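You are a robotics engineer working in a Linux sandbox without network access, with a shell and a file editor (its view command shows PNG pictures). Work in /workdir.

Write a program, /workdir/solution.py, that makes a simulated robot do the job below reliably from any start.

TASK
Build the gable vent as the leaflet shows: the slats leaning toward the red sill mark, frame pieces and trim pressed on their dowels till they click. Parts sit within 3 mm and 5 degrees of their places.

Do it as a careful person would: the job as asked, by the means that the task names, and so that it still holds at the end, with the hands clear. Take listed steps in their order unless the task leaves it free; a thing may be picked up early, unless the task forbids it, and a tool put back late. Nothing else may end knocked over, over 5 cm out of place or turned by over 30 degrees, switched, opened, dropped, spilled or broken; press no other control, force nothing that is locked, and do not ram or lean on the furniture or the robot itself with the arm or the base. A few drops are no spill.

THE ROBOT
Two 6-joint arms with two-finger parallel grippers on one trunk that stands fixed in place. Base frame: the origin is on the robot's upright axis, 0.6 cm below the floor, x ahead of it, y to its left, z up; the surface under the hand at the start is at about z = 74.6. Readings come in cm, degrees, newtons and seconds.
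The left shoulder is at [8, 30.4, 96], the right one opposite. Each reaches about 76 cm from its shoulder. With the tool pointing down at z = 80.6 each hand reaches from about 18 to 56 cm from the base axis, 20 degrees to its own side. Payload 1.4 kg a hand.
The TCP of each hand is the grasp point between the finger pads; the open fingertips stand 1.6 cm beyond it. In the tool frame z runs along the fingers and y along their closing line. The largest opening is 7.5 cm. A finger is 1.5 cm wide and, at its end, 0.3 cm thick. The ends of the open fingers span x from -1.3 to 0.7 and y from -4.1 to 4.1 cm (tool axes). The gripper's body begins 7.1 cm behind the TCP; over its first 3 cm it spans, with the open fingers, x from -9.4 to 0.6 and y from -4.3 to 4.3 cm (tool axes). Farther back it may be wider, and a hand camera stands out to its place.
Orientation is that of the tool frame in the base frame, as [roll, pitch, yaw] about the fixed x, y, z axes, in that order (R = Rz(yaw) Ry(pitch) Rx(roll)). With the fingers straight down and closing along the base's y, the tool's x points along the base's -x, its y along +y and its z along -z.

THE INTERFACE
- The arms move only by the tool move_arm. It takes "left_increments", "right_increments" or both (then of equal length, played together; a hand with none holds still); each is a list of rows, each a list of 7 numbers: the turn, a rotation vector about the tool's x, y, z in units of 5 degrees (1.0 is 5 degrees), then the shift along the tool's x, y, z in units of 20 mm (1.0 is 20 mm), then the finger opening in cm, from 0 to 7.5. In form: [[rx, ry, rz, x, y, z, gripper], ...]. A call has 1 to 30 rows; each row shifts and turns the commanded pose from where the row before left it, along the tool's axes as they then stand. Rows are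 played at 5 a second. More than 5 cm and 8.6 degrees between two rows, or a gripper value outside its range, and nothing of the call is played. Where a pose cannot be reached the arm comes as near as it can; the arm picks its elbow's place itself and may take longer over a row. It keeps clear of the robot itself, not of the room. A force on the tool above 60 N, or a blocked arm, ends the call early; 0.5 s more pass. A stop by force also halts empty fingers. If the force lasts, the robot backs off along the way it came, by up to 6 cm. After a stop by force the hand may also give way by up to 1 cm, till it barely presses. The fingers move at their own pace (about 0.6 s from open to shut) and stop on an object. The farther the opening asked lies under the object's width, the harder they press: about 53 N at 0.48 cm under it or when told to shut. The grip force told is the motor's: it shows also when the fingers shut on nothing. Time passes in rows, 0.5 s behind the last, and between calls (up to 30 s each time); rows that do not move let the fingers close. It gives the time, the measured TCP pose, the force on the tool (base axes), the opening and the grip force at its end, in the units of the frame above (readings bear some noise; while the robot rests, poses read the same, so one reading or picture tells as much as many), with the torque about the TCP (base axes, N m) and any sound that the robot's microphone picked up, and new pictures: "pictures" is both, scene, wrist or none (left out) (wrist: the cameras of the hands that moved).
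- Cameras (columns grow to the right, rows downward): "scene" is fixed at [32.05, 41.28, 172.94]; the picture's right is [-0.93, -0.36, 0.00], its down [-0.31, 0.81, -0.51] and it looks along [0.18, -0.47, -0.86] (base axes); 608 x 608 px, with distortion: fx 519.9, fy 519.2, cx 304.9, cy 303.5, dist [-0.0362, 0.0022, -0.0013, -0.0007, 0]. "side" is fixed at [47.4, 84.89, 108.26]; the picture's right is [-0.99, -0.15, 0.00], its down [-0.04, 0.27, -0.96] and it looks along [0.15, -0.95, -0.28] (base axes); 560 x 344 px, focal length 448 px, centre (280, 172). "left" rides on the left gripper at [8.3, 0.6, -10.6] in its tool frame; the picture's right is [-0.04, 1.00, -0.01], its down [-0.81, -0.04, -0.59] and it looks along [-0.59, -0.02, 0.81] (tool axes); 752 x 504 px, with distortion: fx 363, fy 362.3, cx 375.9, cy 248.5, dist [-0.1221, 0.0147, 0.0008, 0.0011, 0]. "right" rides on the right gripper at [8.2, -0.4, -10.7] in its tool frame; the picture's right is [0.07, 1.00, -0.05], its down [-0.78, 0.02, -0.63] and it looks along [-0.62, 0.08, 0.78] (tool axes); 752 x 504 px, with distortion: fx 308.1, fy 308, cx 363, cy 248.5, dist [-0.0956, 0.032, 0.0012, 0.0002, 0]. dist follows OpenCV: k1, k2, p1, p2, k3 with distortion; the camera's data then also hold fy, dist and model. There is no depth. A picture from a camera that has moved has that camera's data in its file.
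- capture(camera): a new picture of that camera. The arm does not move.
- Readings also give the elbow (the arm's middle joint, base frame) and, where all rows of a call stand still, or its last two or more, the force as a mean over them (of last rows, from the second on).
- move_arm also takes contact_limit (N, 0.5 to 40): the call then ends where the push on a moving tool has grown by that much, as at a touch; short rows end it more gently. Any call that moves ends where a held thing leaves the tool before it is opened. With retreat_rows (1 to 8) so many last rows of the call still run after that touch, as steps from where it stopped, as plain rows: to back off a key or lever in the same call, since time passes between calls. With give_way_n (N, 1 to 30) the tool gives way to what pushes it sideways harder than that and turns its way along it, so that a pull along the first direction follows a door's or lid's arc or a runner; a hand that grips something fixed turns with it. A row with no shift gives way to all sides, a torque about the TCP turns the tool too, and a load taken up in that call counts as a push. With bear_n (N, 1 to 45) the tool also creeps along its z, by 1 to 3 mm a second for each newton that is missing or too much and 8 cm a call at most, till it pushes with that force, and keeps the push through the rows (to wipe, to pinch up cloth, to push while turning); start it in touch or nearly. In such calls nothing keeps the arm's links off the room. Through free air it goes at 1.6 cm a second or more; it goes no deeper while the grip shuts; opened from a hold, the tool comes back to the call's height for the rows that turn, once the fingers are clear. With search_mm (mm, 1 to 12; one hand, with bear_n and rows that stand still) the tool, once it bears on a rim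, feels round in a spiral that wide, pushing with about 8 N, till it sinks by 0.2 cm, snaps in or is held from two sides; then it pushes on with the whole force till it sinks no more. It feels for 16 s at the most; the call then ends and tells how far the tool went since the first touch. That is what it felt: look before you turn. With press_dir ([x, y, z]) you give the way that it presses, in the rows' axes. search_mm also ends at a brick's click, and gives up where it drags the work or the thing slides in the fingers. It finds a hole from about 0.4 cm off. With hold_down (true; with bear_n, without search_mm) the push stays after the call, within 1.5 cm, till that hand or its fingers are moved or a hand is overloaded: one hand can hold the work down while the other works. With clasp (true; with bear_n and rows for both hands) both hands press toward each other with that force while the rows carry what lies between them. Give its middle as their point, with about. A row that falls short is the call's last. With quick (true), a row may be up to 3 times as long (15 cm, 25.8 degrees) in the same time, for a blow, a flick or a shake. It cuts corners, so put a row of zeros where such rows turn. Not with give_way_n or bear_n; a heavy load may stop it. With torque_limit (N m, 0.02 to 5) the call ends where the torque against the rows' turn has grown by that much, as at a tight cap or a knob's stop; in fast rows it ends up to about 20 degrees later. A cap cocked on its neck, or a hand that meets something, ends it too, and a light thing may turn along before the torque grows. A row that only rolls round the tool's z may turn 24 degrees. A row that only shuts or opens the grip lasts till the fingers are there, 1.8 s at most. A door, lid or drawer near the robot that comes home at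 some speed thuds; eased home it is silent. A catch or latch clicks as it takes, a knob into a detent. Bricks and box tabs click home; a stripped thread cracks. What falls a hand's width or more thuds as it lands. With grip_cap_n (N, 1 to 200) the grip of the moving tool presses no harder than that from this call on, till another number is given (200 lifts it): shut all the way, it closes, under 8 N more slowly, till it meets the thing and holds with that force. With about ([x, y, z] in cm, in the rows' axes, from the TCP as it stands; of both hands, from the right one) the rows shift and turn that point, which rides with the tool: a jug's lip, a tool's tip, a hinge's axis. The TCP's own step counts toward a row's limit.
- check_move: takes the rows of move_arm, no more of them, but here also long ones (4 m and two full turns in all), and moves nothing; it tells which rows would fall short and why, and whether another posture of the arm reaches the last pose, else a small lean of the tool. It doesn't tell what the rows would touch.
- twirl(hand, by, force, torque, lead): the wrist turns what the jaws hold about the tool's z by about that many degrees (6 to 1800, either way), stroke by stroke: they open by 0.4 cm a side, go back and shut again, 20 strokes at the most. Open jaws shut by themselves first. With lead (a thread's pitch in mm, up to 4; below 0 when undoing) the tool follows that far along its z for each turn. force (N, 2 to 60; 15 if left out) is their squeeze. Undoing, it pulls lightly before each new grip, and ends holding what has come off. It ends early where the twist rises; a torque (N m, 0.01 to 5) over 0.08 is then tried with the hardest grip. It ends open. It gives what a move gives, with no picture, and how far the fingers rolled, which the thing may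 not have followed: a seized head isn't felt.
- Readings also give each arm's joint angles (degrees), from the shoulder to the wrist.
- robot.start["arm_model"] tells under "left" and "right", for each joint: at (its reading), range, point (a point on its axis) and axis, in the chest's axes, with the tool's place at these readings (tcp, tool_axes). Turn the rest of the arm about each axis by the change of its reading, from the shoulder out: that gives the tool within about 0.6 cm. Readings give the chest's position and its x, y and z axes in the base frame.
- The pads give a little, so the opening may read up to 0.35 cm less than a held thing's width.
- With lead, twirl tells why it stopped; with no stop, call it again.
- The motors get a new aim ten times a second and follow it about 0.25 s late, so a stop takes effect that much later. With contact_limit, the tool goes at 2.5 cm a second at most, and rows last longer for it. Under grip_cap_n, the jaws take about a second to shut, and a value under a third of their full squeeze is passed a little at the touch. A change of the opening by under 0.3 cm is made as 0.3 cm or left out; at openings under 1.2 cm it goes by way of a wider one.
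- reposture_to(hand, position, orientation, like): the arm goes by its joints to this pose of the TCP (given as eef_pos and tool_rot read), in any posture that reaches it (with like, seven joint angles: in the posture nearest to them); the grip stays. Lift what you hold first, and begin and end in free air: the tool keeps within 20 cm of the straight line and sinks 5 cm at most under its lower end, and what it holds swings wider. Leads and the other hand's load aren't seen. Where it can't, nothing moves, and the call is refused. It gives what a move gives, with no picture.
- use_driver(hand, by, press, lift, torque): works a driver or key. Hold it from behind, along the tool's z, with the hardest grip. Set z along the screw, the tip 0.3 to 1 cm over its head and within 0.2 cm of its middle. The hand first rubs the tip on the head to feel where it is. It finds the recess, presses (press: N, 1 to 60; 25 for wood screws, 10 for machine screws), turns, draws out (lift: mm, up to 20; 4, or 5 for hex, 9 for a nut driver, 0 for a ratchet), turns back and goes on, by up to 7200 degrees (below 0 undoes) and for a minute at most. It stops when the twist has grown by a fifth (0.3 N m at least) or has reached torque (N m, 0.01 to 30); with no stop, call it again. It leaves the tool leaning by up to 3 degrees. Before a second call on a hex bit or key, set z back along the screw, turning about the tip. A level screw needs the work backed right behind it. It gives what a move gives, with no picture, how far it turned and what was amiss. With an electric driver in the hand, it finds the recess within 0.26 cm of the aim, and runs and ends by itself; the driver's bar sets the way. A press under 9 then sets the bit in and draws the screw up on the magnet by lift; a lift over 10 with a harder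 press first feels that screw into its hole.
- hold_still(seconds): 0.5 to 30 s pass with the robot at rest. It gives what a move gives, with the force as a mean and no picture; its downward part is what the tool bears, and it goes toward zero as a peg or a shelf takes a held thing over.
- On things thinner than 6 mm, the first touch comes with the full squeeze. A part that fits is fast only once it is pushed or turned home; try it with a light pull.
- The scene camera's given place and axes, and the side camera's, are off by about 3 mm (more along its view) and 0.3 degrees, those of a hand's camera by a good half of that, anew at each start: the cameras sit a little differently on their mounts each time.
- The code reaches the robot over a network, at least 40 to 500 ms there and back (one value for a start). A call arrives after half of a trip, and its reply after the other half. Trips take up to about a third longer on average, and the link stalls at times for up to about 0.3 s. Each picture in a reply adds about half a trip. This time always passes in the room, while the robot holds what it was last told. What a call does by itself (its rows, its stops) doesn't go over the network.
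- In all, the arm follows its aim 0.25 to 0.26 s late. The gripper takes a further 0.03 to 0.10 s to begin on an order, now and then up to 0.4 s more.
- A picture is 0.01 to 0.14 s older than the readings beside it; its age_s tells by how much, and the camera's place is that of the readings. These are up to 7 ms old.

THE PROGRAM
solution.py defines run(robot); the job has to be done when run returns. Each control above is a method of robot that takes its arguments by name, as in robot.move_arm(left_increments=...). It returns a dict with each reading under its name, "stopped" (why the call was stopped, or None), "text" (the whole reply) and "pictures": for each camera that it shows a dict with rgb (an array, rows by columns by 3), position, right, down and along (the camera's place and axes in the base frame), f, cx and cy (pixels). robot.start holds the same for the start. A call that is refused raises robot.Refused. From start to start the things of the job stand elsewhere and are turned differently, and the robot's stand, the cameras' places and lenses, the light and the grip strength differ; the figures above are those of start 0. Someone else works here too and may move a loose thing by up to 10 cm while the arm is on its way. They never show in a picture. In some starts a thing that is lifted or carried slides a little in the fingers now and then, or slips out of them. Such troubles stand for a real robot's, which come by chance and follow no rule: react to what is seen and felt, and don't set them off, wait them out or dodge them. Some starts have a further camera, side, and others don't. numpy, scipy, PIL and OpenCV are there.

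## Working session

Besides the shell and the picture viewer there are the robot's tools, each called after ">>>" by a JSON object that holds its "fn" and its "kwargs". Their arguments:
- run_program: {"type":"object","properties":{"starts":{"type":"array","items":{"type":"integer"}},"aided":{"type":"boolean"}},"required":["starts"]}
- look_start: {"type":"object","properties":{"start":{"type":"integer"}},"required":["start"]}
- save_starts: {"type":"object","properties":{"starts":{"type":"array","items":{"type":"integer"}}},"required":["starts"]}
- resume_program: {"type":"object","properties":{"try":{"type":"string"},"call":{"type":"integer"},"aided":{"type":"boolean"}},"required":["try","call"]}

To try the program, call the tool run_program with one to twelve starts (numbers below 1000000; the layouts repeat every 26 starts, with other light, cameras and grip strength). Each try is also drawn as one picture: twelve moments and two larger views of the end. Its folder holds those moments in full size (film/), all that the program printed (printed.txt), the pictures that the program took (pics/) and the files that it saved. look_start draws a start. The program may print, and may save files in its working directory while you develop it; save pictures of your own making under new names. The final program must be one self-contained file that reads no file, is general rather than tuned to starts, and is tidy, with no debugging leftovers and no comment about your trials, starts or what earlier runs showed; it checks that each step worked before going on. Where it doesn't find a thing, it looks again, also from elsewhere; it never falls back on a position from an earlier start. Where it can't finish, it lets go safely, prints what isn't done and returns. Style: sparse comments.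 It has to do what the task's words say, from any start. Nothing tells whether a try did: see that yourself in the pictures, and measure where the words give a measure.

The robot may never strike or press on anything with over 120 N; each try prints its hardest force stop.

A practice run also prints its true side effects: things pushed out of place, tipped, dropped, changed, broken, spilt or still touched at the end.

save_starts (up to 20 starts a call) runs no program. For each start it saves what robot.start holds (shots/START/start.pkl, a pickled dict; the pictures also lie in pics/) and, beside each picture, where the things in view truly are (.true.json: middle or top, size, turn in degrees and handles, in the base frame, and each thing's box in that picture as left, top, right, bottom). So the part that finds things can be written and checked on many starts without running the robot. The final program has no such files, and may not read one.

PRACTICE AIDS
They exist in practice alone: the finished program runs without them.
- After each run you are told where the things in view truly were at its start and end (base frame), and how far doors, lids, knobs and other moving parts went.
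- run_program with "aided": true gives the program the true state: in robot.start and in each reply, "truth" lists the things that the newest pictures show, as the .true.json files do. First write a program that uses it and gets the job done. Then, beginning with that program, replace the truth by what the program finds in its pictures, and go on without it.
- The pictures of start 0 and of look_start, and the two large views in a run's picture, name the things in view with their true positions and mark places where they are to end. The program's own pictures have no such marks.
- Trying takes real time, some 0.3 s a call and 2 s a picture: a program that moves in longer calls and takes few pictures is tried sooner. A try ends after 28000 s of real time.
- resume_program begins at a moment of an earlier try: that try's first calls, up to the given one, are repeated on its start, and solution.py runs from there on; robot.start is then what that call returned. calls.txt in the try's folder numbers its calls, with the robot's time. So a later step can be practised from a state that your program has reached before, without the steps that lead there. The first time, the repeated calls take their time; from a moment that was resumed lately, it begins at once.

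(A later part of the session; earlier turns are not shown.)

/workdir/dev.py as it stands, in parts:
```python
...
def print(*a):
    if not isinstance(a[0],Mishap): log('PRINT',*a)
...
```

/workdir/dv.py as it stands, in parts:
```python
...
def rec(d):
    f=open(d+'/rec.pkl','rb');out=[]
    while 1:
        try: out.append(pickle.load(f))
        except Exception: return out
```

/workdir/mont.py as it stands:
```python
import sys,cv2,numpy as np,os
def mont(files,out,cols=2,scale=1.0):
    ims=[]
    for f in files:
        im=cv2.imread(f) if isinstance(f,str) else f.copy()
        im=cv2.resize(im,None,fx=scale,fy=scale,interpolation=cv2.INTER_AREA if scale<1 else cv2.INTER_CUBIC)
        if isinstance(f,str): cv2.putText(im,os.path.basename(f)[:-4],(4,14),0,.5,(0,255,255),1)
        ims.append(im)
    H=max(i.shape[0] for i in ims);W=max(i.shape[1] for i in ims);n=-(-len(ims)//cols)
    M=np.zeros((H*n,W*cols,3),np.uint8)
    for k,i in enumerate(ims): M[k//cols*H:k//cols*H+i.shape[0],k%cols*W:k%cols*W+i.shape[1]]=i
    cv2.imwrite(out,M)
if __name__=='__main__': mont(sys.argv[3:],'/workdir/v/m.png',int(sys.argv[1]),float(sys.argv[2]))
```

>>> {"fn": "run_program", "kwargs": {"starts": [69,71,72,73,74,75,76,105,106,96], "aided": true}}

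```text
start 69: the program ran to its end; ended at 1418 s after 858 calls; force stops 0; side effects: none; picture: runs/036_start69/film.png
truly, at the start (base frame, cm): screened back frame middle [61.1, -3.0, 74.1], turned -97.0 degrees; cedar slat middle [39.6, -28.0, 76.4], turned 84.0 degrees; cedar slat middle [43.3, -25.8, 76.4], turned 85.0 degrees; cedar slat middle [46.9, -26.1, 76.4], turned 85.0 degrees; cedar slat middle [50.4, -26.5, 76.4], turned 85.0 degrees; cedar slat middle [53.9, -26.8, 76.4], turned 85.0 degrees; left jamb middle [49.2, 23.9, 76.7], turned 96.0 degrees; right jamb middle [47.8, 16.5, 76.7], turned 101.0 degrees; frame rail middle [57.2, -28.3, 76.7], turned 80.0 degrees; frame rail middle [63.3, -21.6, 74.8], turned -89.0 degrees; long trim middle [49.9, 34.9, 74.6], turned 99.0 degrees; long trim middle [48.6, 28.6, 74.6], turned 96.0 degrees; short trim middle [44.8, -44.5, 74.4], turned 130.0 degrees; short trim middle [62.6, -44.2, 74.6], turned -84.0 degrees; jamb board middle [49.4, 25.3, 75.3], turned -84.0 degrees; slat board middle [52.2, -31.1, 75.3], turned -95.0 degrees
truly, at the end (base frame, cm): screened back frame middle [44.0, -3.5, 74.1], turned -95.0 degrees; cedar slat middle [52.1, -4.2, 76.4], turned 85.0 degrees; cedar slat middle [48.1, -3.8, 76.4], turned 85.0 degrees; cedar slat middle [44.0, -3.5, 76.4], turned -95.0 degrees; cedar slat middle [40.0, -3.1, 76.4], turned -95.0 degrees; cedar slat middle [36.0, -2.8, 76.4], turned -95.0 degrees; left jamb middle [44.8, 4.5, 77.0], turned -95.0 degrees; right jamb middle [43.3, -11.5, 77.0], turned -95.0 degrees; frame rail middle [55.7, -4.6, 77.0], turned 85.0 degrees; frame rail middle [32.4, -2.4, 77.0], turned 85.0 degrees; long trim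 middle [44.8, 4.8, 79.6], turned 85.0 degrees; long trim middle [43.3, -11.8, 79.6], turned 85.0 degrees; short trim middle [32.4, -2.4, 79.6], turned -95.0 degrees; short trim middle [55.7, -4.6, 79.6], turned 85.0 degrees

start 71: the program ran to its end; ended at 1402 s after 826 calls; force stops 0; side effects: none; picture: runs/036_start71/film.png
truly, at the start (base frame, cm): screened back frame middle [50.5, -4.0, 75.0], turned -107.0 degrees; cedar slat middle [25.1, -27.9, 77.3], turned 85.0 degrees; cedar slat middle [28.7, -28.2, 77.3], turned 85.0 degrees; cedar slat middle [31.7, -29.5, 77.3], turned 92.0 degrees; cedar slat middle [36.0, -28.9, 77.3], turned 85.0 degrees; cedar slat middle [39.6, -29.2, 77.3], turned 85.0 degrees; left jamb middle [48.4, 22.6, 77.6], turned 93.0 degrees; right jamb middle [49.5, 16.5, 77.6], turned 91.0 degrees; frame rail middle [45.6, -28.1, 77.6], turned -96.0 degrees; frame rail middle [55.0, -30.1, 76.8], turned 82.0 degrees; long trim middle [49.4, 38.9, 75.5], turned -96.0 degrees; long trim middle [47.2, 33.5, 75.5], turned -97.0 degrees; short trim middle [32.7, -49.5, 75.2], turned -95.0 degrees; short trim middle [51.1, -45.2, 75.5], turned 171.0 degrees; slat board middle [37.9, -33.7, 76.2], turned -95.0 degrees; jamb board middle [48.1, 28.0, 76.2], turned -90.0 degrees
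truly, at the end (base frame, cm): screened back frame middle [39.9, -5.0, 75.0], turned -12.0 degrees; cedar slat middle [39.9, -5.0, 77.3], turned -12.0 degrees; cedar slat middle [38.3, -13.1, 77.3], turned -12.0 degrees; cedar slat middle [39.1, -9.1, 77.3], turned 168.0 degrees; cedar slat middle [40.6, -0.9, 77.3], turned -12.0 degrees; cedar slat middle [41.5, 3.1, 77.3], turned -12.0 degrees; left jamb middle [31.8, -3.4, 77.9], turned -11.0 degrees; right jamb middle [48.0, -6.7, 77.9], turned -12.0 degrees; frame rail middle [42.3, 6.7, 77.9], turned -12.0 degrees; frame rail middle [37.5, -16.8, 77.9], turned -11.0 degrees; long trim middle [48.3, -6.7, 80.6], turned 168.0 degrees; long trim middle [31.5, -3.3, 80.6], turned 169.0 degrees; short trim middle [42.3, 6.7, 80.6], turned 168.0 degrees; short trim middle [37.5, -16.8, 80.6], turned 169.0 degrees; slat board middle [37.8, -33.7, 76.3], turned -95.0 degrees; jamb board middle [48.1, 28.1, 76.3], turned -91.0 degrees

start 72: the program ran to its end; ended at 1298 s after 770 calls; force stops 0; side effects: none; picture: runs/036_start72/film.png
truly, at the start (base frame, cm): screened back frame middle [57.2, -10.2, 76.0], turned -105.0 degrees; cedar slat middle [30.3, -30.9, 78.4], turned 77.0 degrees; cedar slat middle [33.9, -31.7, 78.4], turned 77.0 degrees; cedar slat middle [37.5, -32.6, 78.4], turned 77.0 degrees; cedar slat middle [41.2, -33.4, 78.4], turned 77.0 degrees; cedar slat middle [44.8, -34.2, 78.4], turned 77.0 degrees; left jamb middle [46.1, 17.6, 78.8], turned 92.0 degrees; right jamb middle [48.6, 9.8, 78.8], turned 96.0 degrees; frame rail middle [50.7, -34.5, 78.8], turned -117.0 degrees; frame rail middle [61.3, -33.9, 76.6], turned 104.0 degrees; long trim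 middle [45.8, 31.3, 76.6], turned -82.0 degrees; long trim middle [45.8, 24.4, 76.6], turned 99.0 degrees; short trim middle [33.5, -48.1, 76.6], turned -2.0 degrees; short trim middle [47.1, -52.9, 76.6], turned 149.0 degrees; slat board middle [42.4, -38.5, 77.4], turned -103.0 degrees; jamb board middle [46.8, 20.9, 77.4], turned -81.0 degrees
truly, at the end (base frame, cm): screened back frame middle [43.7, -10.2, 76.0], turned -98.0 degrees; cedar slat middle [52.1, -11.4, 78.5], turned 82.0 degrees; cedar slat middle [48.0, -10.7, 78.5], turned 82.0 degrees; cedar slat middle [43.8, -10.1, 78.5], turned 82.0 degrees; cedar slat middle [39.6, -9.6, 78.5], turned -98.0 degrees; cedar slat middle [35.4, -8.9, 78.5], turned 82.0 degrees; left jamb middle [44.9, -1.8, 79.1], turned -98.0 degrees; right jamb middle [42.6, -18.5, 79.1], turned -98.0 degrees; frame rail middle [55.9, -11.9, 79.1], turned -98.0 degrees; frame rail middle [31.6, -8.4, 79.1], turned 82.0 degrees; long trim middle [45.0, -1.5, 81.8], turned -98.0 degrees; long trim middle [42.5, -18.8, 81.8], turned 82.0 degrees; short trim middle [55.9, -11.9, 81.8], turned -98.0 degrees; short trim middle [31.6, -8.4, 81.8], turned -98.0 degrees; slat board middle [42.4, -38.5, 77.4], turned -103.0 degrees; jamb board middle [46.8, 20.9, 77.4], turned -81.0 degrees

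start 73: the program ran to its end; ended at 1347 s after 817 calls; force stops 0; side effects: none; picture: runs/036_start73/film.png
truly, at the start (base frame, cm): screened back frame middle [56.5, 0.4, 75.4], turned -90.0 degrees; cedar slat middle [35.2, -25.3, 77.8], turned 92.0 degrees; cedar slat middle [38.9, -25.2, 77.8], turned 92.0 degrees; cedar slat middle [42.5, -25.1, 77.8], turned 92.0 degrees; cedar slat middle [46.2, -25.0, 77.8], turned 92.0 degrees; cedar slat middle [49.8, -24.9, 77.8], turned 92.0 degrees; left jamb middle [48.6, 27.5, 78.1], turned 115.0 degrees; right jamb middle [48.9, 19.4, 78.0], turned 113.0 degrees; frame rail middle [55.4, -25.1, 78.1], turned 97.0 degrees; frame rail middle [65.5, -19.8, 76.0], turned -7.0 degrees; long trim middle [45.1, 43.2, 75.9], turned 97.0 degrees; long trim middle [45.9, 35.3, 75.9], turned 102.0 degrees; short trim middle [38.1, -40.5, 75.9], turned 22.0 degrees; short trim middle [62.6, -41.4, 75.9], turned -164.0 degrees; jamb board middle [46.8, 32.9, 76.7], turned -83.0 degrees; slat board middle [48.6, -29.5, 76.7], turned -88.0 degrees
truly, at the end (base frame, cm): screened back frame middle [42.5, 1.7, 75.4], turned -68.0 degrees; cedar slat middle [50.1, 4.9, 77.8], turned 112.0 degrees; cedar slat middle [46.3, 3.4, 77.8], turned 112.0 degrees; cedar slat middle [42.5, 1.8, 77.8], turned -68.0 degrees; cedar slat middle [38.6, 0.3, 77.8], turned 112.0 degrees; cedar slat middle [34.8, -1.4, 77.8], turned -68.0 degrees; left jamb middle [39.4, 9.4, 78.4], turned -68.0 degrees; right jamb middle [45.6, -5.9, 78.4], turned -68.0 degrees; frame rail middle [31.3, -2.8, 78.4], turned 112.0 degrees; frame rail middle [53.6, 6.3, 78.4], turned 112.0 degrees; long trim middle [39.2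, 9.7, 81.1], turned 112.0 degrees; long trim middle [45.7, -6.2, 81.1], turned -68.0 degrees; short trim middle [53.6, 6.3, 81.1], turned 112.0 degrees; short trim middle [31.3, -2.8, 81.1], turned -68.0 degrees; jamb board middle [46.8, 32.9, 76.7], turned -83.0 degrees

start 74: the program ran to its end; ended at 1575 s after 831 calls; force stops 0; side effects: gv right is still touched; gv left was pushed out of place; gv right was pushed out of place; picture: runs/036_start74/film.png
truly, at the start (base frame, cm): screened back frame middle [53.9, -1.0, 75.3], turned -91.0 degrees; cedar slat middle [26.9, -27.1, 77.7], turned 87.0 degrees; cedar slat middle [30.7, -27.3, 77.7], turned 87.0 degrees; cedar slat middle [34.4, -27.5, 77.7], turned 87.0 degrees; cedar slat middle [38.1, -27.8, 77.7], turned 87.0 degrees; cedar slat middle [41.8, -28.0, 77.7], turned 87.0 degrees; left jamb middle [46.1, 23.4, 78.1], turned 84.0 degrees; right jamb middle [44.7, 17.7, 78.1], turned 83.0 degrees; frame rail middle [46.4, -28.9, 78.1], turned 96.0 degrees; frame rail middle [55.3, -23.1, 76.1], turned -145.0 degrees; long trim middle [42.9, 39.8, 75.9], turned 80.0 degrees; long trim middle [46.2, 29.7, 75.9], turned 85.0 degrees; short trim middle [30.0, -40.8, 75.9], turned -22.0 degrees; short trim middle [57.6, -39.1, 75.5], turned -99.0 degrees; jamb board middle [46.5, 27.9, 76.7], turned -97.0 degrees; slat board middle [40.2, -32.6, 76.7], turned -93.0 degrees
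truly, at the end (base frame, cm): screened back frame middle [40.0, 16.7, 75.3], turned -35.0 degrees; cedar slat middle [44.9, 23.6, 77.8], turned -35.0 degrees; cedar slat middle [42.5, 20.1, 77.8], turned 145.0 degrees; cedar slat middle [40.1, 16.7, 77.8], turned 145.0 degrees; cedar slat middle [37.7, 13.2, 77.8], turned 145.0 degrees; cedar slat middle [35.2, 9.7, 77.8], turned -35.0 degrees; left jamb middle [33.1, 21.5, 78.4], turned -35.0 degrees; right jamb middle [46.9, 11.8, 78.4], turned -35.0 degrees; frame rail middle [47.1, 26.7, 78.4], turned -35.0 degrees; frame rail middle [32.9, 6.6, 78.4], turned -35.0 degrees; long trim middle [32.9, 21.7, 81.1], turned -35.0 degrees; long trim middle [47.2, 11.6, 81.1], turned 145.0 degrees; short trim middle [47.1, 26.7, 81.1], turned 145.0 degrees; short trim middle [32.9, 6.6, 81.1], turned 145.0 degrees

start 75: the program ran to its end; ended at 1332 s after 720 calls; force stops 0; side effects: none; picture: runs/036_start75/film.png
truly, at the start (base frame, cm): screened back frame middle [55.9, -9.0, 74.7], turned -89.0 degrees; cedar slat middle [31.8, -34.0, 77.1], turned 85.0 degrees; cedar slat middle [35.5, -34.4, 77.1], turned 85.0 degrees; cedar slat middle [39.2, -34.7, 77.1], turned 85.0 degrees; cedar slat middle [42.9, -35.1, 77.1], turned 85.0 degrees; cedar slat middle [46.6, -35.4, 77.1], turned 85.0 degrees; left jamb middle [42.2, 19.6, 77.5], turned -103.0 degrees; right jamb middle [47.8, 13.5, 77.5], turned 74.0 degrees; frame rail middle [51.3, -30.3, 77.5], turned 79.0 degrees; frame rail middle [56.7, -37.1, 75.5], turned -93.0 degrees; long trim middle [49.5, 36.9, 75.3], turned 84.0 degrees; long trim middle [49.3, 28.6, 75.3], turned -95.0 degrees; short trim middle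 [30.9, -51.4, 75.3], turned -89.0 degrees; short trim middle [51.2, -53.3, 75.3], turned -47.0 degrees; jamb board middle [48.5, 24.0, 76.1], turned -98.0 degrees; slat board middle [44.8, -39.9, 76.1], turned -95.0 degrees
truly, at the end (base frame, cm): screened back frame middle [39.9, -6.2, 74.7], turned -7.0 degrees; cedar slat middle [41.0, 2.2, 77.1], turned 173.0 degrees; cedar slat middle [40.4, -2.0, 77.2], turned 173.0 degrees; cedar slat middle [40.0, -6.2, 77.1], turned 173.0 degrees; cedar slat middle [39.3, -10.4, 77.2], turned -7.0 degrees; cedar slat middle [38.9, -14.6, 77.1], turned 173.0 degrees; left jamb middle [31.6, -5.1, 77.8], turned -7.0 degrees; right jamb middle [48.3, -7.3, 77.8], turned -7.0 degrees; frame rail middle [41.5, 5.9, 77.8], turned 173.0 degrees; frame rail middle [38.4, -18.4, 77.8], turned 173.0 degrees; long trim middle [31.3, -5.1, 80.5], turned -7.0 degrees; long trim middle [48.6, -7.3, 80.5], turned 172.0 degrees; short trim middle [38.4, -18.4, 80.5], turned -7.0 degrees; short trim middle [41.5, 5.9, 80.5], turned -7.0 degrees; slat board middle [44.7, -39.9, 76.1], turned -95.0 degrees

start 76: the program ran to its end; ended at 1468 s after 731 calls; force stops 0; side effects: none; picture: runs/036_start76/film.png
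truly, at the start (base frame, cm): screened back frame middle [64.6, -13.5, 75.4], turned -112.0 degrees; cedar slat middle [35.4, -35.4, 77.7], turned 86.0 degrees; cedar slat middle [38.8, -37.2, 77.7], turned 85.0 degrees; cedar slat middle [42.5, -36.0, 77.7], turned 86.0 degrees; cedar slat middle [46.0, -36.3, 77.7], turned 86.0 degrees; cedar slat middle [49.6, -36.5, 77.7], turned 86.0 degrees; left jamb middle [55.2, 17.4, 78.0], turned 66.0 degrees; right jamb middle [54.3, 11.2, 78.0], turned 55.0 degrees; frame rail middle [54.7, -31.0, 76.1], turned -99.0 degrees; frame rail middle [59.4, -36.9, 78.0], turned 78.0 degrees; long trim middle [72.7, 22.8, 75.9], turned 56.0 degrees; long trim middle [59.1, 23.9, 75.9], turned -126.0 degrees; short trim middle [33.4, -52.7, 75.9], turned -104.0 degrees; short trim middle [58.4, -53.7, 75.9], turned -55.0 degrees; slat board middle [47.9, -40.9, 76.6], turned -94.0 degrees; jamb board middle [58.4, 20.2, 76.6], turned -119.0 degrees
truly, at the end (base frame, cm): screened back frame middle [44.1, -7.3, 75.4], turned -23.0 degrees; cedar slat middle [47.3, 0.1, 77.7], turned 157.0 degrees; cedar slat middle [45.8, -3.6, 77.7], turned 157.0 degrees; cedar slat middle [44.2, -7.4, 77.7], turned -23.0 degrees; cedar slat middle [42.6, -11.1, 77.7], turned 157.0 degrees; cedar slat middle [40.9, -14.7, 77.7], turned -23.0 degrees; left jamb middle [36.7, -4.2, 78.3], turned -23.0 degrees; right jamb middle [51.5, -10.5, 78.3], turned -23.0 degrees; frame rail middle [39.5, -18.1, 78.3], turned 157.0 degrees; frame rail middle [48.7, 3.4, 78.3], turned -23.0 degrees; long trim middle [51.8, -10.6, 80.9], turned -23.0 degrees; long trim middle [36.4, -4.1, 80.9], turned 157.0 degrees; short trim middle [48.7, 3.4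, 80.9], turned 157.0 degrees; short trim middle [39.5, -18.1, 80.9], turned -23.0 degrees; slat board middle [47.9, -40.9, 76.7], turned -94.0 degrees

start 105: the program ran to its end; ended at 1718 s after 833 calls; force stops 0; side effects: none; picture: runs/036_start105/film.png
truly, at the start (base frame, cm): screened back frame middle [56.8, 0.7, 75.0], turned -88.0 degrees; cedar slat middle [38.3, -25.8, 77.4], turned 82.0 degrees; cedar slat middle [41.7, -27.2, 77.4], turned 82.0 degrees; cedar slat middle [45.3, -27.7, 77.4], turned 82.0 degrees; cedar slat middle [48.9, -28.3, 77.4], turned 82.0 degrees; cedar slat middle [51.2, -28.5, 77.4], turned 82.0 degrees; left jamb middle [43.3, 27.5, 77.7], turned 96.0 degrees; right jamb middle [41.7, 19.3, 77.7], turned 107.0 degrees; frame rail middle [57.5, -30.7, 77.7], turned 93.0 degrees; frame rail middle [67.0, -26.5, 75.8], turned 37.0 degrees; long trim middle [48.8, 42.8, 75.6], turned -74.0 degrees; long trim middle [45.0, 34.5, 75.6], turned 99.0 degrees; short trim middle [40.4, -42.6, 75.6], turned -157.0 degrees; short trim middle [67.8, -38.3, 75.2], turned 73.0 degrees; jamb board middle [46.6, 32.3, 76.3], turned -73.0 degrees; slat board middle [50.5, -33.2, 76.3], turned -98.0 degrees
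truly, at the end (base frame, cm): screened back frame middle [41.2, -2.3, 75.0], turned -13.0 degrees; cedar slat middle [43.1, 5.7, 77.4], turned -13.0 degrees; cedar slat middle [42.2, 1.7, 77.4], turned -13.0 degrees; cedar slat middle [41.3, -2.3, 77.4], turned 167.0 degrees; cedar slat middle [40.4, -6.3, 77.4], turned 167.0 degrees; cedar slat middle [39.5, -10.3, 77.4], turned 167.0 degrees; left jamb middle [33.2, -0.5, 78.0], turned -13.0 degrees; right jamb middle [49.3, -4.2, 78.0], turned -13.0 degrees; frame rail middle [43.9, 9.3, 78.0], turned 167.0 degrees; frame rail middle [38.5, -14.0, 78.0], turned 167.0 degrees; long trim middle [49.5, -4.3, 80.7], turned 167.0 degrees; long trim middle [32.9, -0.4, 80.7], turned -13.0 degrees; short trim middle [43.9, 9.3, 80.7], turned -13.0 degrees; short trim middle [38.5, -14.0, 80.7], turned 167.0 degrees; jamb board middle [46.6, 32.3, 76.3], turned -73.0 degrees; slat board middle [50.4, -33.1, 76.3], turned -98.0 degrees

start 106: the program ran to its end; ended at 1246 s after 752 calls; force stops 0; side effects: none; picture: runs/036_start106/film.png
truly, at the start (base frame, cm): screened back frame middle [50.3, 6.9, 76.0], turned -6.0 degrees; cedar slat middle [34.6, -23.8, 78.2], turned 98.0 degrees; cedar slat middle [38.1, -23.3, 78.2], turned 98.0 degrees; cedar slat middle [41.6, -22.8, 78.2], turned -82.0 degrees; cedar slat middle [45.1, -22.4, 78.2], turned 98.0 degrees; cedar slat middle [48.5, -21.9, 78.2], turned 98.0 degrees; left jamb middle [31.7, 32.6, 76.9], turned -158.0 degrees; right jamb middle [37.2, 26.8, 78.6], turned 97.0 degrees; frame rail middle [51.9, -21.6, 78.6], turned 94.0 degrees; frame rail middle [56.6, -19.5, 78.6], turned 98.0 degrees; long trim middle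 [40.2, 45.8, 76.5], turned 88.0 degrees; long trim middle [38.2, 39.6, 76.5], turned 91.0 degrees; short trim middle [38.7, -39.3, 76.5], turned 38.0 degrees; short trim middle [68.4, -32.5, 76.1], turned -177.0 degrees; slat board middle [47.9, -26.5, 77.2], turned -82.0 degrees; jamb board middle [38.8, 36.3, 77.2], turned -89.0 degrees
truly, at the end (base frame, cm): screened back frame middle [41.3, 5.6, 76.0], turned -7.0 degrees; cedar slat middle [42.2, 13.5, 78.3], turned -7.0 degrees; cedar slat middle [41.8, 9.5, 78.3], turned -7.0 degrees; cedar slat middle [41.3, 5.6, 78.3], turned 173.0 degrees; cedar slat middle [40.9, 1.6, 78.3], turned 173.0 degrees; cedar slat middle [40.4, -2.3, 78.3], turned -7.0 degrees; left jamb middle [33.4, 6.5, 78.9], turned -7.0 degrees; right jamb middle [49.2, 4.7, 78.9], turned -6.0 degrees; frame rail middle [42.6, 17.1, 78.9], turned 174.0 degrees; frame rail middle [40.0, -5.9, 78.9], turned 174.0 degrees; long trim middle [49.5, 4.6, 81.4], turned 174.0 degrees; long trim middle [33.1, 6.5, 81.4], turned -7.0 degrees; short trim middle [42.6, 17.1, 81.4], turned 174.0 degrees; short trim middle [40.0, -5.9, 81.4], turned 173.0 degrees; jamb board middle [38.8, 36.3, 77.2], turned -89.0 degrees; slat board middle [47.7, -26.5, 77.2], turned -82.0 degrees

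start 96: the program ran to its end; ended at 1565 s after 805 calls; force stops 0; side effects: none; picture: runs/036_start96/film.png
truly, at the start (base frame, cm): screened back frame middle [53.1, 2.8, 75.6], turned -98.0 degrees; cedar slat middle [34.5, -24.4, 78.0], turned 94.0 degrees; cedar slat middle [38.2, -24.2, 78.0], turned 94.0 degrees; cedar slat middle [42.0, -23.9, 78.0], turned 94.0 degrees; cedar slat middle [45.8, -23.7, 78.0], turned 94.0 degrees; cedar slat middle [49.6, -23.4, 78.0], turned 94.0 degrees; left jamb middle [43.6, 24.8, 78.4], turned 90.0 degrees; right jamb middle [44.4, 29.1, 78.4], turned 87.0 degrees; frame rail middle [54.5, -25.1, 78.4], turned 83.0 degrees; frame rail middle [61.0, -23.1, 78.4], turned 92.0 degrees; long trim middle [46.1, 44.6, 76.1], turned 83.0 degrees; long trim middle [44.7, 36.6, 76.1], turned 85.0 degrees; short trim middle [47.7, -40.0, 76.1], turned -2.0 degrees; short trim middle [60.3, -39.0, 76.1], turned 78.0 degrees; slat board middle [48.5, -28.3, 76.9], turned -86.0 degrees; jamb board middle [45.4, 33.9, 76.9], turned -97.0 degrees
truly, at the end (base frame, cm): screened back frame middle [39.3, 4.1, 75.6], turned -8.0 degrees; cedar slat middle [40.6, 12.6, 78.0], turned -8.0 degrees; cedar slat middle [40.0, 8.3, 78.0], turned 172.0 degrees; cedar slat middle [39.4, 4.1, 78.0], turned 172.0 degrees; cedar slat middle [38.7, -0.2, 78.0], turned 172.0 degrees; cedar slat middle [38.1, -4.4, 78.0], turned 172.0 degrees; left jamb middle [30.8, 5.3, 78.7], turned -8.0 degrees; right jamb middle [47.8, 2.8, 78.7], turned -8.0 degrees; frame rail middle [41.1, 16.4, 78.7], turned 172.0 degrees; frame rail middle [37.5, -8.3, 78.7], turned -8.0 degrees; long trim middle [48.1, 2.8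, 81.4], turned 172.0 degrees; long trim middle [30.5, 5.3, 81.4], turned -8.0 degrees; short trim middle [41.1, 16.4, 81.4], turned 172.0 degrees; short trim middle [37.5, -8.3, 81.4], turned 172.0 degrees; jamb board middle [45.3, 33.9, 76.9], turned -97.0 degrees; slat board middle [49.0, -28.8, 76.9], turned -86.0 degrees
```

```bash
cd /workdir && ./lb 2>&1 | cut -c1-330 | head -90; R=$(ls runs | tail -1 | cut -c1-3); for d in runs/${R}_*; do echo -n "$d $(grep -c "heard : snap" $d/log.txt) $(grep "heard" $d/log.txt | grep -v snap); "; done
```

```text
== 036_start105 40:su<l8(41,-2,-13)<l2..p! 105:rija<l13..p! 154:hera<r11...p! 221:sira<r19<l10...p! 303:sl5<r3.. 349:sl4<r3.. 390:sl3<r3.. 430:sl2<r5.. 474:sl1<r6.. 516:letr<l4..p! 562:ritr<l21....p! 637:hetr<r7...p! 702:sitr
  702 no grasp on a short trim |(41,-3,-13)
  727 no grasp on a short trim |f(41,-3,-13)<r21<l11...p! BUILT END833
== 036_start106 40:su<l5(41,6,-6)<l18<r12..p! 122:rija<l5..p! 173:hera<r17<l8...p! 250:sira<r4..!. 298:sl5<r3... 356:sl4<r3.. 398:sl3<r3... 449:sl2<r3.. 489:sl1<r6.. 529:letr<l4..p! 575:ritr<l5..p! 626:hetr<r16<l9..p! 695:sitr<r11...p! BUILT END752
== 036_start69 40:su<r6(44,-4,-95)<l19<r10.!. 116:rija<l18<r8..p! 194:hera<r13...p! 258:sira<r28<l11...p! 336:sl5<r3.. 378:sl4<r3.. 421:sl3<r3.. 463:sl2<r3.. 510:sl1<r7.. 555:letr<l6..p! 603:ritr<l9..p! 661:hetr<r9........p! 809:sitr<r4..p! BUILT END858
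== 036_start71 40:su<r5(40,-3,-10)<l3
  72 the left jamb slipped out of the fingers |fff(40,-5,-12)<r18<l5..p! 169:rija<l10..p! 219:hera<r3.....p! 310:sira<r3...p! 369:sl5<r3.. 413:sl4<r3.. 457:sl3<r3.. 500:sl2<r4.. 543:sl1<r6.. 589:letr<l5....p! 660:ritr<l12..p! 713:hetr<r4..p! 772:sitr<r5..p! BUILT END826
== 036_start72 40:su<r5(44,-10,-98)<r18<l7.!. 108:rija<l18<r9..p! 181:hera<r9...p! 244:sira<r21<l6...p! 321:sl5<r3.. 362:sl4<r3... 415:sl3<r3.. 459:sl2<r3.. 511:sl1<r6.. 551:letr<l6..p! 608:ritr<l18..p! 670:hetr<r7..p! 718:sitr<r5..p! BUILT END770
== 036_start73 40:su<l5(43,2,-68)<l5..p! 109:rija<l8..p! 159:hera<r18<l10...p! 240:sira<r3...p! 305:sl5<r3.. 348:sl4<r3.. 391:sl3<r3.. 437:sl2<r3.. 480:sl1<r6..pp 557:letr<l4..p! 607:ritr<l7..p! 665:hetr<r19<l11....p! 762:sitr<r8..p! BUILT END817
== 036_start74 40:su<l6ff(36,-1,-11)<l3...!. 143:rija<l5
  152 the right jamb slipped out of the fingers |f(36,-1,-11)<l5...p! 233:hera<r4...p! 294:sira<r18<l9...p! 375:sl5<r3... 429:sl4<r3.. 470:sl3<r3.. 515:sl2<r3.. 556:sl1<r6.. 596:letr<l4..p! 642:ritr<l5.!. 681:hetr<r4..p! 733:sitr<r14t
  752 the short trim isn't where it should be |Tff(40,17,-35)....!. BUILT END831
== 036_start75 40:su<r6(40,-6,-7)<r17..p! 103:rija<l12..p! 158:hera<r5....p! 233:sira<r23<l14...p! 311:sl5<r3.. 355:sl4<r3.. 396:sl3<r3.. 437:sl2<r3.. 478:sl1<r6.. 519:letr<l5..p! 570:ritr<l14..p! 623:hetr<r7..p! 671:sitr<r4..p! BUILT END720
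== 036_start76 42:su<r9(45,-8,-23)<l4..p! 106:rija<r13..p! 162:hera<r9...p! 222:sira<r19<l12...p! 300:sl5<r3.. 341:sl4<r3.. 381:sl3<r3.. 424:sl2<r3.. 464:sl1<r6.. 503:letr<l6..p! 555:ritr<l25<r14..p! 627:hetr<r5..p! 680:sitr<r8..p! BUILT END731
== 036_start96 40:su<l5f(39,3,-9)<l3..p! 132:rija<l4..p! 183:hera<r15<l8...p! 265:sira<r7...p! 322:sl5<r3T... 384:sl4<r3.. 428:sl3<r3.. 468:sl2<r3.. 508:sl1<r7.. 549:letr<l4..p! 602:ritr<l5..p! 653:hetr<r24.
  673 the head trim doesn't go in |(39,4,-8)<l15..p! 749:sitr<r8..p! BUILT END805
runs/036_start105 8 ; runs/036_start106 8 ; runs/036_start69 8 ; runs/036_start71 8 ; runs/036_start72 8 ; runs/036_start73 8 ; runs/036_start74 8 ; runs/036_start75 8 ; runs/036_start76 8 ; runs/036_start96 8 ; 
```

```bash
cd /workdir && awk '$1>=728' runs/036_start74/log.txt | cut -c1-170 | grep -v "offs\|felt" | head -75; ls runs/036_start74/ov | awk '$1>"730"' | tr '\n' ' '
```

```text
728   !! heard : snap
733  see l lo83/131 fr61/39 bo76/122 SH79/122 
733  see r SH0/0 [-0.03  0.02  0.14  0.02  0.02  0.01]
733 truth ([38.6, 11.2, 81.1], 169.0, 0) ([36.1, -0.8, 75.3], -11.0, 0)
733 CHECKPOINT sill trim
733 fill >sill trim
733  fetch >sill trim
733   close_on short trim@[ 59 -39  75] G(r c14.0 [-0.3  1.5 12.3  0.4  1.1 17.5 -0.3])
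738    see r bo58/171 SH86/111 
738    see s bo64/114 fr66/51 SH76/30 [ 0.12 -0.09  0.25 -0.02 -0.02  0.01]
739    settle 0.06/0.13 in 0
740    settle 0.15/0.15 in 0
741   lift R G(r c14.0 [-0.3  1.5 12.3  0.4  1.1 17.5 -0.3])
743  get_ready R >sill trim
746   see r bo36/94 SH75/94 
746   see s bo10/106 fr65/52 SH67/23 [  4.55   0.28 -11.78  -0.3    0.3   -0.03]
746   seating 41.5 rel 0.0
746  mount R >sill trim
746   seating 41.5 rel 0.0
751   see l ra3/71 lo5/61 lo8/43 sl1/32 bo8/78 SH27/77 
751   see r lo3/109 sl5/80 sl2/75 sh5/69 sl0/57 lo5/50 sl2/45 fr1/15 bo2/174 SH32/79 [0. 0. 0. 0. 0. 0.]
751   TRACE False [0. 0. 0. 0. 0. 0.]
751   back_out R 
752   MISHAP the short trim isn't where it should be
752 survey 
756  see s fr5/81 lo9/61 lo8/55 ra1/31 sh10/31 bo1/121 bo1/74 
759  see l fr1/79 sl2/70 sl1/61 ra1/72 sl2/52 lo2/45 lo3/35 bo2/194 
762  see l lo3/185 lo3/94 ra2/105 sl1/89 sl0/83 fr3/69 sl1/61 sl2/37 le4/36 bo1/117 
763  take_stock 
763   TRACE True [  0.03   0.   -23.91   0.46  17.9    0.03]
763   see s fr22/73 
763   see l fr3/32 
763   see l fr4/109 le38/32 
763   found board@[56 40 75] 0.61 [-0.  0.  1.]
763   see s fr22/72 
763   see l fr3/32 
763   see l fr4/109 le38/32 
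763   found board@[ 29 -10  75] 0.22 [0. 0. 1.]
763   see s fr25/67 bo9/131 
763   see l bo34/184 fr2/25 
763   see l fr4/109 le38/32 bo34/127 
763 bring_frame 
763 FRAME 40,17,-35
763 fill >sill trim
763  get_ready R >sill trim
766   see r SH75/97 
766   see s fr23/67 bo9/130 SH61/44 [-9.99 -1.36 10.5   0.45 -0.59 -0.08]
766   seating 3.0 rel 0.0
766  mount R >sill trim
768   adrift 1 [ 0.19  0.5  -1.3   1.67  0.39 -0.62] [ 18.  30.  17. -35. -57.  73.]
771   see l lo88/149 sl41/48 fr24/18 bo38/42 SH82/102 
771   see r lo84/108 fr33/60 ri37/41 bo9/142 SH82/97 [-0.04 -0.23  0.17  0.02  0.01  0.01]
775   settle 0.18/0.12 in 3
778   see l lo89/145 sl32/48 fr25/18 bo39/41 SH78/106 
778   see r lo82/108 fr31/55 ri37/38 bo5/124 SH80/97 [0.01 0.01 0.06 0.   0.   0.  ]
780   settle 0.05/0.1 in 2
786   see l lo88/144 sl32/48 fr22/18 bo42/41 SH81/94 
786   see r lo81/111 fr41/51 ri45/39 bo24/100 SH76/82 [-0.2  -0.13  0.05  0.    0.    0.01]
789   settle 0.10/0.12 in 2
792   see l lo86/146 sl31/48 fr25/18 bo41/41 SH83/96 
792   see r lo82/104 fr38/56 bo8/138 SH83/97 [ 0.05 -0.05  0.    0.   -0.01 -0.01]
796   settle 0.08/0.1 in 4
802   see l lo85/143 sl34/48 fr22/18 bo40/41 SH81/94 
802   see r lo81/108 fr45/51 ri41/38 bo25/106 SH79/81 [ 0.12  0.03  0.05 -0.    0.01  0.  ]
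812   settle 0.12/0.07 in 10
817   see l lo87/145 sl33/48 fr23/18 bo40/42 SH82/93 
817   see r lo82/111 fr46/51 bo28/108 SH77/81 [ 0.02  0.02  0.   -0.    0.   -0.  ]
819   settle 0.04/0.07 in 2
820   !! heard : snap
824   see l lo87/148 sl34/48 fr24/18 bo43/40 SH80/90 
824   see r lo79/124 fr57/47 ri37/37 bo33/115 SH82/67 [ 0.03 -0.01  0.06 -0.    0.01  0.01]
829  see l lo86/148 sl33/48 fr23/18 bo43/42 SH84/106 
829  see r lo84/151 fr29/59 sl34/51 ri45/45 bo10/140 SH80/92 [ 0.06 -0.04  0.02  0.02  0.    0.05]
829 truth ([32.9, 6.6, 81.1], 145.0, 0) ([40.0, 16.7, 75.3], -35.0, 0)
831 PRINT The vent is built.
733l.jpg 733r.jpg 738r.jpg 738s.jpg 746r.jpg 746s.jpg 751l.jpg 751r.jpg 756s.jpg 759l.jpg 762l.jpg 763l.jpg 763s.jpg 766r.jpg 766s.jpg 771l.jpg 771r.jpg 778l.jpg 778r.jpg 786l.jpg 786r.jpg 792l.jpg 792r.jpg 802l.jpg 802r.jpg 817l.jpg 817r.jpg 824l.jpg 824r.jpg 829l.jpg 829r.jpg 
```

View /workdir/runs/036_start74/film.png

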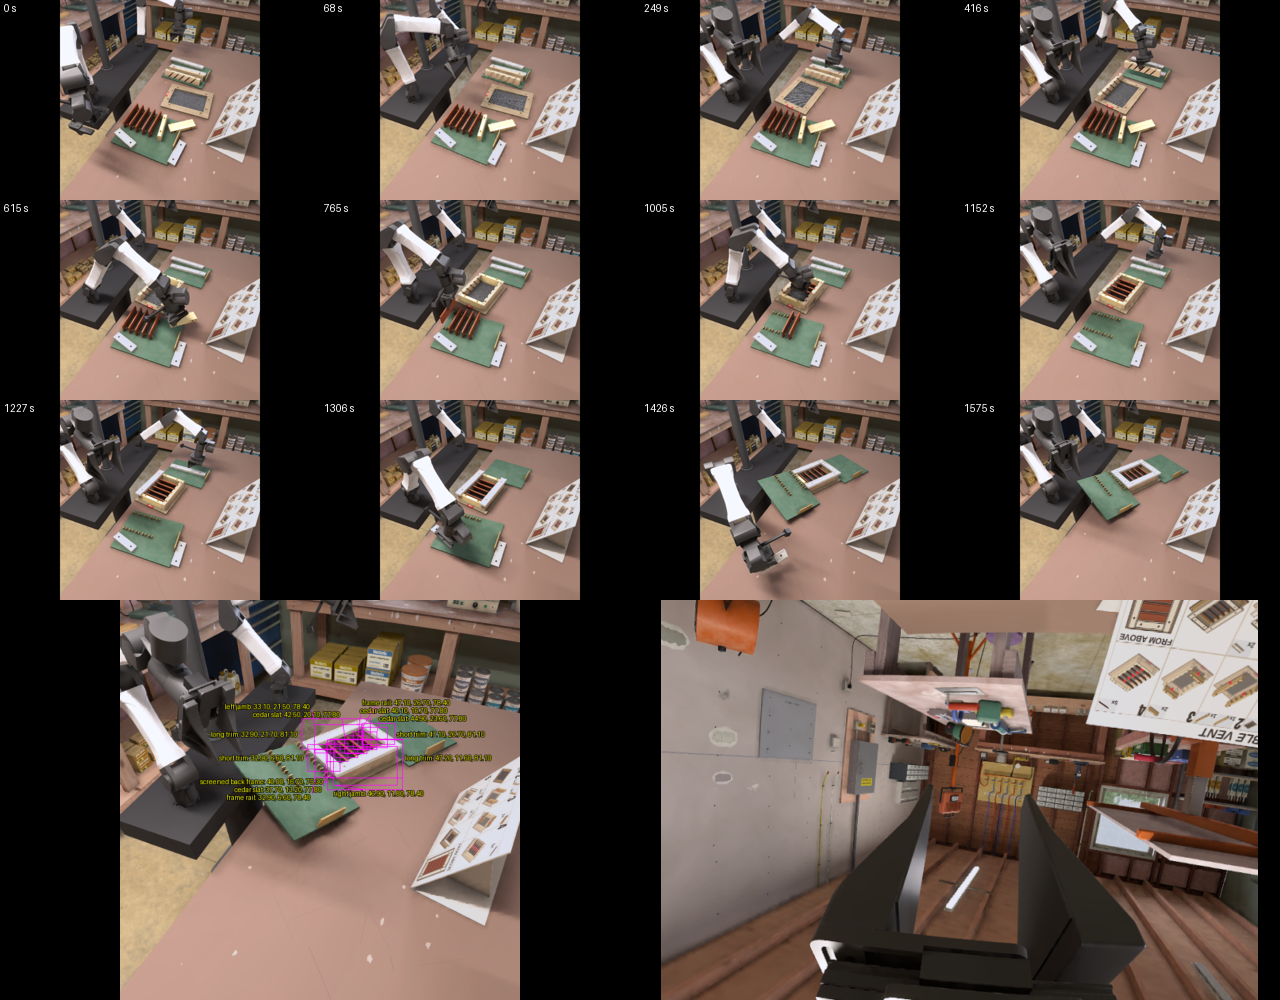

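```bash
cd /workdir && ./ov 036 74 2 1 738r 746r 738s 746s; cat > /tmp/a.py <<'E'
from dv import *
for c,n,k,r in rec('runs/036_start74'):
    if 739<=c<=753 and n=='move_arm': print(c,list(k),r['right_eef_pos'],r['right_width'],r['right_contact_force'],r['right_wrist_torque'])
E
python3 - < /tmp/a.py
```

```text
739 ['right_increments'] [58.44, -40.24, 77.56] 7.05 [-12.1, 0.3, 2.8] [0.05, -0.05, -0.04]
740 ['right_increments'] [58.53, -40.47, 76.63] 7.05 [-1.5, 0.6, 1.7] [0.05, 0.04, -0.03]
741 ['right_increments'] [58.69, -40.65, 76.64] 4.24 [-3.0, 0.4, 2.5] [0.1, 0.0, -0.35]
742 ['right_increments'] [58.57, -40.69, 76.85] 4.17 [0.6, 1.4, -5.8] [-0.09, -0.28, -0.26]
743 ['right_increments'] [59.33, -40.61, 82.36] 4.16 [-1.7, 0.6, -5.8] [-0.2, -0.7, -0.04]
747 ['right_increments'] [31.76, -13.71, 88.37] 3.83 [1.3, -1.3, 2.0] [-0.1, -0.01, 0.07]
748 ['left_increments'] [31.76, -13.71, 88.37] 3.83 [0.5, -1.0, 1.7] [-0.08, 0.04, 0.06]
752 ['right_increments'] [31.62, -13.77, 94.5] 3.83 [-0.3, -0.2, -3.1] [0.0, -0.06, 0.01]
753 ['left_increments'] [31.63, -13.77, 94.5] 3.83 [0.3, -0.9, -2.8] [-0.01, -0.08, 0.04]
```

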